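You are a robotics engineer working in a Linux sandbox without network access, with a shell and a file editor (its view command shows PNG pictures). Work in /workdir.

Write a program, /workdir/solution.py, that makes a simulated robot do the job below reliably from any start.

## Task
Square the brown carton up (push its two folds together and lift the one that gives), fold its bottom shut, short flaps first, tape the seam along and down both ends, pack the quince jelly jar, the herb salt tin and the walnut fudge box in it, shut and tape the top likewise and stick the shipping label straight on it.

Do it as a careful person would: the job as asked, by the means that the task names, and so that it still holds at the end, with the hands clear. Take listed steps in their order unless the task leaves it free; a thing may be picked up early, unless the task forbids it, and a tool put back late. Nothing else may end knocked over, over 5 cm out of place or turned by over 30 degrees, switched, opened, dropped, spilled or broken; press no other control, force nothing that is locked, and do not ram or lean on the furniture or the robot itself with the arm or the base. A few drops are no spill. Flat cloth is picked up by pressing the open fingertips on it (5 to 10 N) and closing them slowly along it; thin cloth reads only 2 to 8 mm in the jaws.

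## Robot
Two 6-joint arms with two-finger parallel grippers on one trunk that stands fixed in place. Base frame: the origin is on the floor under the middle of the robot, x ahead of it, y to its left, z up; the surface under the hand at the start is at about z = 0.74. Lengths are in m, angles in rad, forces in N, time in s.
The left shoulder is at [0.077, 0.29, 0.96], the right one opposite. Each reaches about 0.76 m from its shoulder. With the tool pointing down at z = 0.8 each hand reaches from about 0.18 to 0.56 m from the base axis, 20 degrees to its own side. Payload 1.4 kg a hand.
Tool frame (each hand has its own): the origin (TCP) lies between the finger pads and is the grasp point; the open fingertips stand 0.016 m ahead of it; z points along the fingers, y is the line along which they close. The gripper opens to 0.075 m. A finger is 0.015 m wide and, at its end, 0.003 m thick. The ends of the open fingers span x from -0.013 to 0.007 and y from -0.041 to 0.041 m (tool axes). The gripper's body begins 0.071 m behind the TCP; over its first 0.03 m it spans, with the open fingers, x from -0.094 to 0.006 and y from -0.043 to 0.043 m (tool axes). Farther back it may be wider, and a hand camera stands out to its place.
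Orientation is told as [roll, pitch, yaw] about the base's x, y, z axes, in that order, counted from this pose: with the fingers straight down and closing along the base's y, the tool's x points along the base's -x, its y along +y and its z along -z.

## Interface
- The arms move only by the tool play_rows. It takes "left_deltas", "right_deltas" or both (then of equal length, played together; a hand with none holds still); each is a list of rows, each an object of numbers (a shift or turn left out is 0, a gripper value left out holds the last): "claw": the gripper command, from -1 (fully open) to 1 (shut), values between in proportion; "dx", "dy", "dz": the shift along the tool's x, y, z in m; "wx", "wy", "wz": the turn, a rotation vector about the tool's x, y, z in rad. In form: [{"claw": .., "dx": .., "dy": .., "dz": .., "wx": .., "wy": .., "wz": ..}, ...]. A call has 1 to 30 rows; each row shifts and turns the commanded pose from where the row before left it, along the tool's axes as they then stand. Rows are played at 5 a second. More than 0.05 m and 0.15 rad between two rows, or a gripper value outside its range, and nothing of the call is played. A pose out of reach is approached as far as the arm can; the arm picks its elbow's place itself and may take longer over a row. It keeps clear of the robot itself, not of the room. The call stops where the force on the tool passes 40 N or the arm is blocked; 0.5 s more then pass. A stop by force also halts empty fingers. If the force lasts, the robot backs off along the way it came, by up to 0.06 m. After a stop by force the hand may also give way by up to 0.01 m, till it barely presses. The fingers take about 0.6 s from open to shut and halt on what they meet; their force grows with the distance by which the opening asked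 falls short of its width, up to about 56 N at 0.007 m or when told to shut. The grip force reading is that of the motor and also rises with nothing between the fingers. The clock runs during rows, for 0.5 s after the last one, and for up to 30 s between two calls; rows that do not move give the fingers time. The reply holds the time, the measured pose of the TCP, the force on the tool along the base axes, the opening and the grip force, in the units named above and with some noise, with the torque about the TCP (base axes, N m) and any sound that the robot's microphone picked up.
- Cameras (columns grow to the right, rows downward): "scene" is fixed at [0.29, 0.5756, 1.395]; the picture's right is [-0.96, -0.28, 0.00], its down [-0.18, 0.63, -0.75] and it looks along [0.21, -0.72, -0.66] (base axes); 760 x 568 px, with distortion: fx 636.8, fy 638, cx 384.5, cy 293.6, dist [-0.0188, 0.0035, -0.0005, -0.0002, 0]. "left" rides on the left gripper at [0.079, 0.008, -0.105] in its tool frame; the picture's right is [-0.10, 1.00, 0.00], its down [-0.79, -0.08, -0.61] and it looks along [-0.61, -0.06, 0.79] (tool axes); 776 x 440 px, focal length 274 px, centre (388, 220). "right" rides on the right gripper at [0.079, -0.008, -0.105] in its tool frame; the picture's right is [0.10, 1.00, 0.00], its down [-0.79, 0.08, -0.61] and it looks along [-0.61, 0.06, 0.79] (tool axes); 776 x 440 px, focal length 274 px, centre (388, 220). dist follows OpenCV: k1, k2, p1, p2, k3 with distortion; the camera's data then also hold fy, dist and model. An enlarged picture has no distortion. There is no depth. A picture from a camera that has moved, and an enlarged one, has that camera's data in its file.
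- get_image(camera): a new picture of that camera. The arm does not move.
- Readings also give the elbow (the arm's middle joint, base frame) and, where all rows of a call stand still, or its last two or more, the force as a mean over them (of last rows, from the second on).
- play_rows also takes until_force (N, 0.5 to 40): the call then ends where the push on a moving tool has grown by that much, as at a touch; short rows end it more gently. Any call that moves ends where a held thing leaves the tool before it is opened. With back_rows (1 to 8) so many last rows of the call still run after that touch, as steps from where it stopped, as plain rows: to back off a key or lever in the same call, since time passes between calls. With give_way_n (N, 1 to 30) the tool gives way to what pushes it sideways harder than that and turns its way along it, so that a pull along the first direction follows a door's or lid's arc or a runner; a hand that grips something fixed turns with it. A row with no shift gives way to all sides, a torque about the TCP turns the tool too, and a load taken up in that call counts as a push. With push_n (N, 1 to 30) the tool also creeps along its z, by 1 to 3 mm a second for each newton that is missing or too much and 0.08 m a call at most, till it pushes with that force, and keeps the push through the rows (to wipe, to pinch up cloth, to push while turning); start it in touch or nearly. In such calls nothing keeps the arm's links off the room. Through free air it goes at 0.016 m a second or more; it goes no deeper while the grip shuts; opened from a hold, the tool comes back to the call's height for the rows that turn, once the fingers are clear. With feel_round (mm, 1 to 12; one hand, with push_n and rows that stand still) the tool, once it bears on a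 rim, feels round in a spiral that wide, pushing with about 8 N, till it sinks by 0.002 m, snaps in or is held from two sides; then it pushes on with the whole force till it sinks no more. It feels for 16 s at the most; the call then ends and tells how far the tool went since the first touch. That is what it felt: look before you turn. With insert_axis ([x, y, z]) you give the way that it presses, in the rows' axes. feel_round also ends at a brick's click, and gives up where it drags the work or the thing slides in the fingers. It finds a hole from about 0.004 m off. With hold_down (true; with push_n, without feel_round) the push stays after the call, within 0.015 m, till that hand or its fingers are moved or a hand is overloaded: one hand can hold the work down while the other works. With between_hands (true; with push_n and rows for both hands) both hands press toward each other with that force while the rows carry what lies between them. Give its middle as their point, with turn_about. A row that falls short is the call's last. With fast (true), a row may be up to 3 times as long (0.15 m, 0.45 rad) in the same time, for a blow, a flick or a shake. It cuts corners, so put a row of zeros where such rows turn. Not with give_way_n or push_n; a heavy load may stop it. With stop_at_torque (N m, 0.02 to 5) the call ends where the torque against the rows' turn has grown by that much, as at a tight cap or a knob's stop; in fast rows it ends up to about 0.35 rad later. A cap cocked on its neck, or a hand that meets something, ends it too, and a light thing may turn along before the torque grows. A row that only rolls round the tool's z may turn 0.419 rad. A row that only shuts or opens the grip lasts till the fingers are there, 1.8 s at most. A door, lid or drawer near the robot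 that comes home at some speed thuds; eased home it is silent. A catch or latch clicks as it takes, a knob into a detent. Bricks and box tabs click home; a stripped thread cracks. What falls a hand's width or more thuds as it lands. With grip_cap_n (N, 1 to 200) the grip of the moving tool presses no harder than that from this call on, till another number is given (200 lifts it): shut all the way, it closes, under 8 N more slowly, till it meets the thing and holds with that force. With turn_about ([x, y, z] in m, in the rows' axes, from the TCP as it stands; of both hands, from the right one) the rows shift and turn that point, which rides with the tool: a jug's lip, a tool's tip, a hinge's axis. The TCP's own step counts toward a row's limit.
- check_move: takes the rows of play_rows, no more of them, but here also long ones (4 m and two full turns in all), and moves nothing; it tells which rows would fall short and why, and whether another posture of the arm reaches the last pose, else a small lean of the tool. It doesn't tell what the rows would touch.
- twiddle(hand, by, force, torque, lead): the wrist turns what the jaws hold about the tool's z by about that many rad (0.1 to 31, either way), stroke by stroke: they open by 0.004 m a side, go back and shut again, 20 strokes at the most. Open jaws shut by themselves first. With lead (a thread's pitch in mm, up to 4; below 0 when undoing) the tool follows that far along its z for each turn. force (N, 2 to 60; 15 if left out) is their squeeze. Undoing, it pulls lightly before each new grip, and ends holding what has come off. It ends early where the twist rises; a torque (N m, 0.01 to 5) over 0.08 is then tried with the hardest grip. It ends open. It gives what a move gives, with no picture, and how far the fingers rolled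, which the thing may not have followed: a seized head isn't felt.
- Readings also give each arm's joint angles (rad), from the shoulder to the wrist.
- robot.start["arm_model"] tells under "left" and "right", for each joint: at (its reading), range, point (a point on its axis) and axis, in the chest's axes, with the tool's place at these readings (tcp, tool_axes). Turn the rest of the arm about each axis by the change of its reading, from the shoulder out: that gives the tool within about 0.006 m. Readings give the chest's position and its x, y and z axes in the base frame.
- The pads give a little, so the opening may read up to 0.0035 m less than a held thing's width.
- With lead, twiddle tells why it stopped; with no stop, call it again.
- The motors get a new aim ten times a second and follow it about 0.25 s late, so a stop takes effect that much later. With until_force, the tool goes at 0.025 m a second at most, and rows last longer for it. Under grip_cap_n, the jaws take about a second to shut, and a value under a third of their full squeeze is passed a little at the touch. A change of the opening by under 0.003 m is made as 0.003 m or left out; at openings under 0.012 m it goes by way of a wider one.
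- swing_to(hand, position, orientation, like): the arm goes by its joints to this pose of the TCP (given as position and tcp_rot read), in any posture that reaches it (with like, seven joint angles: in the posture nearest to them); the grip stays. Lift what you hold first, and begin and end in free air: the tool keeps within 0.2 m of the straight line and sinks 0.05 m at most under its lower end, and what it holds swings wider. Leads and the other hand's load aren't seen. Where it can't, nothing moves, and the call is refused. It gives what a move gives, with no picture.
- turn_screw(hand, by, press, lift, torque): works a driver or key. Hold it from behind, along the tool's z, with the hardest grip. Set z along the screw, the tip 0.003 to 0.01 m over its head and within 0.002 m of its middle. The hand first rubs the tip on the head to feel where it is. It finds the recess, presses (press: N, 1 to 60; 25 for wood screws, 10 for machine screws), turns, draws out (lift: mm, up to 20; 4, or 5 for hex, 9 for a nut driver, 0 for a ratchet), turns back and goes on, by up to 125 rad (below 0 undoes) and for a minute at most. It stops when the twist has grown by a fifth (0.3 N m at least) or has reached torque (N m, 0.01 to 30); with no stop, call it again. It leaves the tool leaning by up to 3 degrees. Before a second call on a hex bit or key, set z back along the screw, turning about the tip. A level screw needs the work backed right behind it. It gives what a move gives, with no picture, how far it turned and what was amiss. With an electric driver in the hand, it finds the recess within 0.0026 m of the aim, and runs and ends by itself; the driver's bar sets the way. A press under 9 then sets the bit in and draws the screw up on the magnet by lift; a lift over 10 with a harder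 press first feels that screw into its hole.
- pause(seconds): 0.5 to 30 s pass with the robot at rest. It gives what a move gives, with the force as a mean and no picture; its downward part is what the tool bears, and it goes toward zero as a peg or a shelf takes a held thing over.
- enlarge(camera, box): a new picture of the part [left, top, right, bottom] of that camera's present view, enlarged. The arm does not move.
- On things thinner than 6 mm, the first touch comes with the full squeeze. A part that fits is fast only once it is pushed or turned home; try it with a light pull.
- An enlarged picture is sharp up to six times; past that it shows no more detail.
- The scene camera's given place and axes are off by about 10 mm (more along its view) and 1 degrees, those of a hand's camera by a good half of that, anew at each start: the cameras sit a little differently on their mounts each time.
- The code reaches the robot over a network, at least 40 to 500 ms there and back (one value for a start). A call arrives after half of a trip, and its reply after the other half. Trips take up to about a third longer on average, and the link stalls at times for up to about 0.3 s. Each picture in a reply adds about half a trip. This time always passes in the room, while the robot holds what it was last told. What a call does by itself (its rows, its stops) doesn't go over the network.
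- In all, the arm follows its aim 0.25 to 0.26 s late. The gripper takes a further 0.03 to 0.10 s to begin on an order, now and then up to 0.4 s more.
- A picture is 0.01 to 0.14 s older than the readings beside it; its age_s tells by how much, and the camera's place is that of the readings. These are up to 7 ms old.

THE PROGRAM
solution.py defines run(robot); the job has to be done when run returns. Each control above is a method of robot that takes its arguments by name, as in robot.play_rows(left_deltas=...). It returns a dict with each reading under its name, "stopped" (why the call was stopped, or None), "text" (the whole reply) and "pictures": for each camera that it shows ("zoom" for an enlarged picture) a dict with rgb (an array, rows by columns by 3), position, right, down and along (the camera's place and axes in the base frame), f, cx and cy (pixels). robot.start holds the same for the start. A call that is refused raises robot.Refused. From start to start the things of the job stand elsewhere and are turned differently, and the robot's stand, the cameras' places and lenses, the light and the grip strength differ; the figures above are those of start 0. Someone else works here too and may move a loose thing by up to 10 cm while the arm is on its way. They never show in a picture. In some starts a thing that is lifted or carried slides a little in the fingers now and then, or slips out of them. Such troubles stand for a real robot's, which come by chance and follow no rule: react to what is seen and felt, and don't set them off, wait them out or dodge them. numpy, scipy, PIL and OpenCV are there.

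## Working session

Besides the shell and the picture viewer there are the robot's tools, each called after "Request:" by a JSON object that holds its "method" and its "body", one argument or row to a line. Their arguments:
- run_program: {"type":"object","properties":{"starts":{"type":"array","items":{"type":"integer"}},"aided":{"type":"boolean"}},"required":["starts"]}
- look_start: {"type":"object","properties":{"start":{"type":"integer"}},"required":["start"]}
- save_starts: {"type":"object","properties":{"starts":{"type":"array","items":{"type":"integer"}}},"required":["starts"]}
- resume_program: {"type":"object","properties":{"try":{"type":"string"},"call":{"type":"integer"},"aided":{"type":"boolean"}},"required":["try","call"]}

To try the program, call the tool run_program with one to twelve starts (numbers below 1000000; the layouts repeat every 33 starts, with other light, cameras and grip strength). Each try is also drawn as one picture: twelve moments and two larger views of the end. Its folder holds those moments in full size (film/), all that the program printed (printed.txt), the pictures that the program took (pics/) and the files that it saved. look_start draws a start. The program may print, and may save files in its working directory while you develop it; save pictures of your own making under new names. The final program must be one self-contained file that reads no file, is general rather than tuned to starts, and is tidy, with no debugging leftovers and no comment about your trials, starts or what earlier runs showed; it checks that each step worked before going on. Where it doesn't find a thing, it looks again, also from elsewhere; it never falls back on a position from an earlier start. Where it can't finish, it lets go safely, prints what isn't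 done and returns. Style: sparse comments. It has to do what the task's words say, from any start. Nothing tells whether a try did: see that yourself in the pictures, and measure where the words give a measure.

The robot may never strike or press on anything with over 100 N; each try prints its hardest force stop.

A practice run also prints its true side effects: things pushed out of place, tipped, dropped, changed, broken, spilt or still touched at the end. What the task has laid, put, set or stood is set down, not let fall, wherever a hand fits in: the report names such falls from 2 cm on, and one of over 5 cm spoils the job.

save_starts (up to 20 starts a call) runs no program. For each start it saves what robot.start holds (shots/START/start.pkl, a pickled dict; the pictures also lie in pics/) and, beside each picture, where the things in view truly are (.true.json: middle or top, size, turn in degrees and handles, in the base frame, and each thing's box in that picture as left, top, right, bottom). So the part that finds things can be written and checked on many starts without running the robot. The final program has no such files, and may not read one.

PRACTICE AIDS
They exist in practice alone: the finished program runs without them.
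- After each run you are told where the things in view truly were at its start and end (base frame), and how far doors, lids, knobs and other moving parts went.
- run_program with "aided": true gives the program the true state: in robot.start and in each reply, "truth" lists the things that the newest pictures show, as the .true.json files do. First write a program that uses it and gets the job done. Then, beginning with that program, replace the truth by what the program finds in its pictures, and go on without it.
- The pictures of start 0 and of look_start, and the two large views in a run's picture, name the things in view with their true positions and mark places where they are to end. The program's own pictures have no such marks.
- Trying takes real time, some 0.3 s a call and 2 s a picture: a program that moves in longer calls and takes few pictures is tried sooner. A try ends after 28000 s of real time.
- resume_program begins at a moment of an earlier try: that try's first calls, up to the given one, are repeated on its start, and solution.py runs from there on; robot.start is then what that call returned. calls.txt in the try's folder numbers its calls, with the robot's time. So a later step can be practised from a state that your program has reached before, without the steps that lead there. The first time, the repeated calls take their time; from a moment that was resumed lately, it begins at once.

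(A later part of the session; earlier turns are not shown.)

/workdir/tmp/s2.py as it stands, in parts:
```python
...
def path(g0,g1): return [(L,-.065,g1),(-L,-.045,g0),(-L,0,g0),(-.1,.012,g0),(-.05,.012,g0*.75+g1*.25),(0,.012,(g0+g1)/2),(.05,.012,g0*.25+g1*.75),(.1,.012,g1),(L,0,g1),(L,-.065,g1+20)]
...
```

View /workdir/tmp/ma.png

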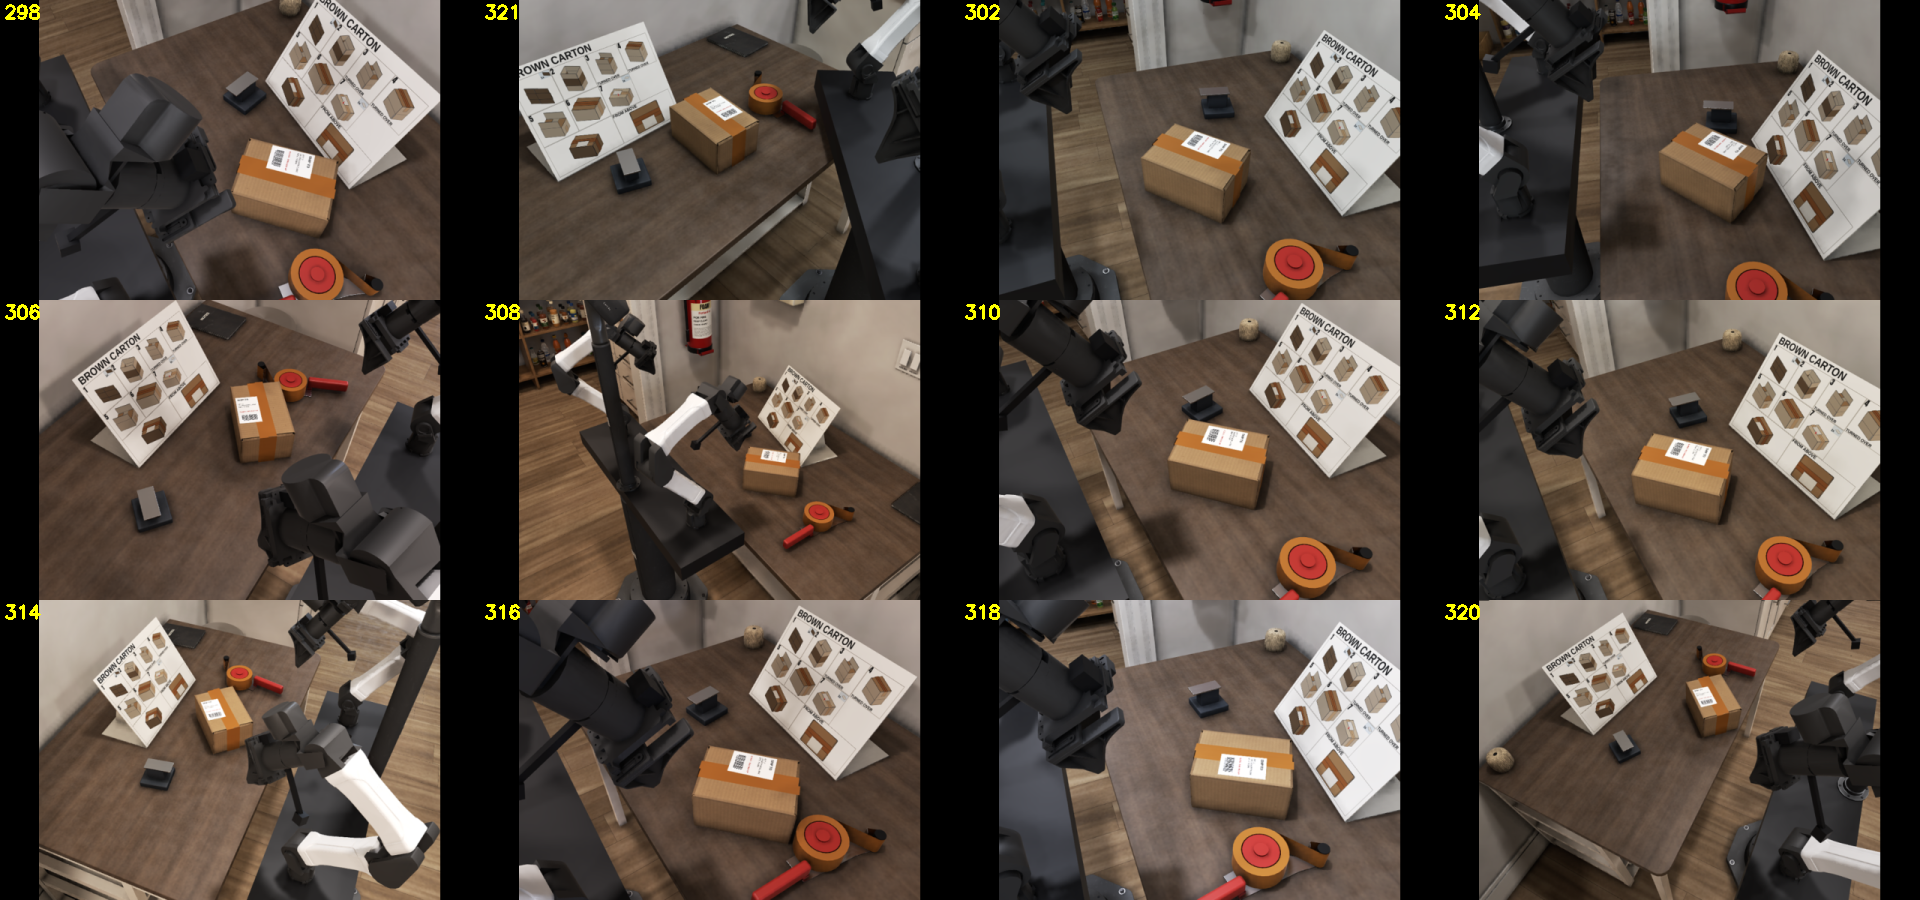

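View /workdir/tmp/mb.png

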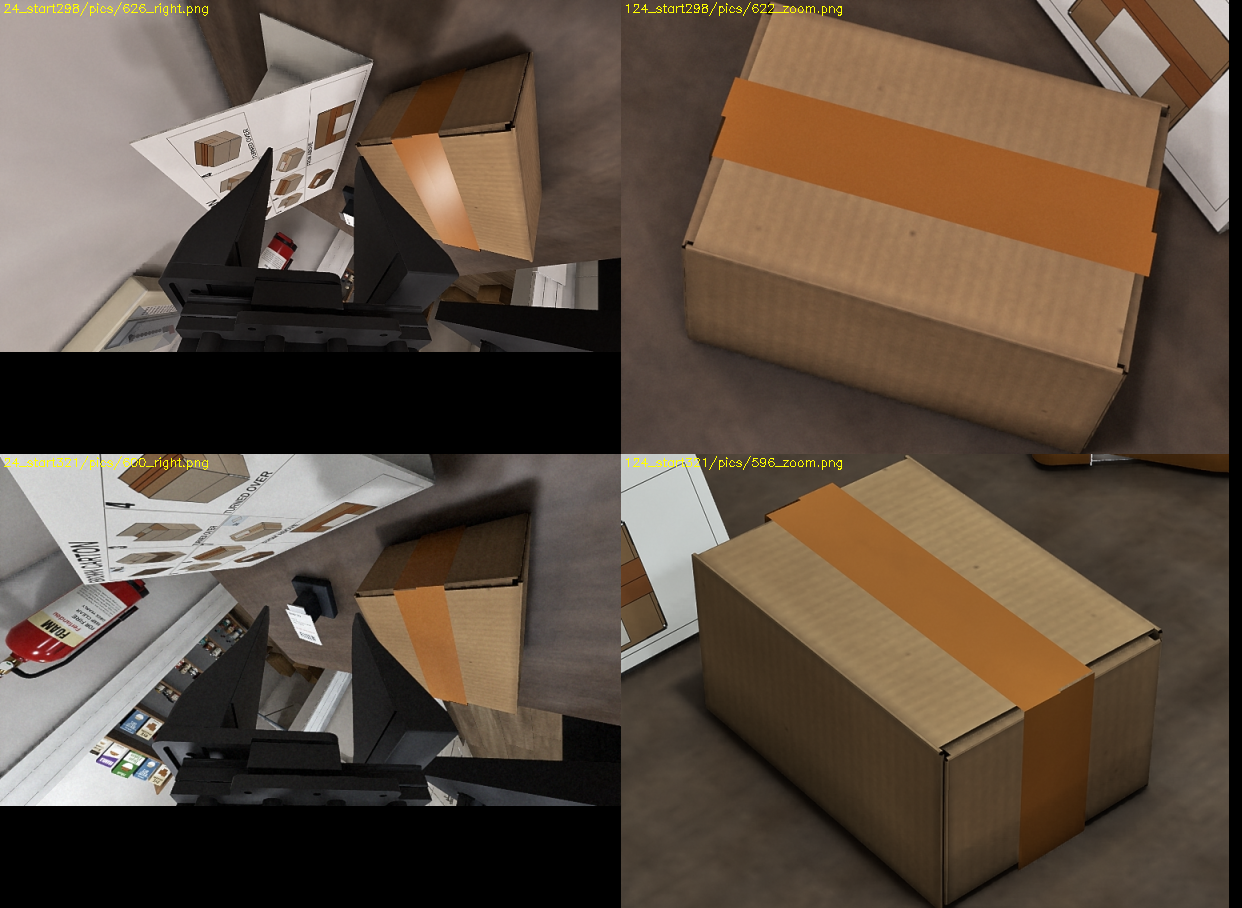

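```bash
cd /workdir && cmp solution.py runs/124_start320/solution.py && echo "same as run 124"; grep -nE "^(import|from) " solution.py; grep -nE "open\(|pickle|truth|debug|/workdir|\.save|imwrite|sleep" solution.py; echo "-- comments:"; grep -nE "#" solution.py | grep -v -- "-----" | cut -c1-150; echo "-- prints:"; grep -n "print(" solution.py; python -m pyflakes solution.py 2>&1 | head -5
python - <<'EOF'
import glob,os
for s in (298,310,316):
    n=[(int(os.path.basename(f).split('_')[0]),os.path.basename(f)) for f in glob.glob(f'/workdir/runs/124_start{s}/pics/*.png')]
    print(s,len(n))
EOF
grep -v "play_rows$\|get_image$\|enlarge$" runs/124_start298/calls.txt runs/124_start310/calls.txt | head
```

```text
same as run 124
2:import re
3:from contextlib import suppress
4:from functools import cache
6:import cv2
7:import numpy as np
8:from scipy.ndimage import map_coordinates
9:from scipy.spatial.transform import Rotation
2766:def lay_flat_open(rig):
2792:            lay_flat_open(rig)
-- comments:
233:# Sections of a finger: z, least x and thickness.
252:# The robot refuses a commanded pose that meets its own body; solids called 'told' are held against that pose.
1104:# How far off may be: each arm's joints, its camera and its tool in a plain posture, then the flat carton.
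1218:# Weights on a view's colours under which each kind of surface stands out from the table by about 1.
1389:    light = plan_view(views, things, 0.35)[1]  # at a grazing angle the bare table shines
1394:        leaflet = lo[0] > 0.35 and hi[1] - lo[1] > 0.25  # it leans back
1535:    rig.press(**squeeze(C, 3.5, .7))  # pressed down harder, the fingertips would jam on the table
1581:        if height > lowest + 0.0055:  # on top of the upper flap
1862:SPRING = 0.62  # the part of its bend that a crease keeps
1871:    most = {'left': 124 if c.upright() else 140, 'right': 140}  # the left flap must not be bent onto the tin
2022:# For each: its width in the jaws, their opening, their squeeze, its weight and its centre of mass.
2025:# For each good: its place on the carton's floor, its lean toward the middle, the tool's pitch, and the grip's place.
2227:# The roller's way: mm along the seam, mm over the lid, the handle's rise in degrees, N along, N up, and rows.
2286:    deep = apply(inv(rig.table), P)[..., 0].max(1)  # the back of the table may hold things that do not show
2386:            red[red < 0.12] = np.nan  # grey: glare, or an arm
-- prints:
2197:        print(f'The {name} is seen in the carton, into which it has slipped, and is left as it lies.')
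2760:            print(f'Starting afresh, since {reason}.')
2876:            print(f'Stopped, since {trouble}. Not done: {", ".join(left) or "nothing"}.')
2878:    print('The carton is packed, taped and labelled.')
python3.13: No module named pyflakes
298 178
310 194
316 160
runs/124_start298/calls.txt:114 250.3 s pause
runs/124_start298/calls.txt:129 273.5 s pause
runs/124_start298/calls.txt:146 303.2 s pause
runs/124_start298/calls.txt:199 400.0 s pause
runs/124_start298/calls.txt:451 851.0 s pause
runs/124_start298/calls.txt:489 914.1 s pause
runs/124_start310/calls.txt:120 257.5 s pause
runs/124_start310/calls.txt:137 289.2 s pause
runs/124_start310/calls.txt:185 377.2 s pause
runs/124_start310/calls.txt:415 818.1 s pause
```

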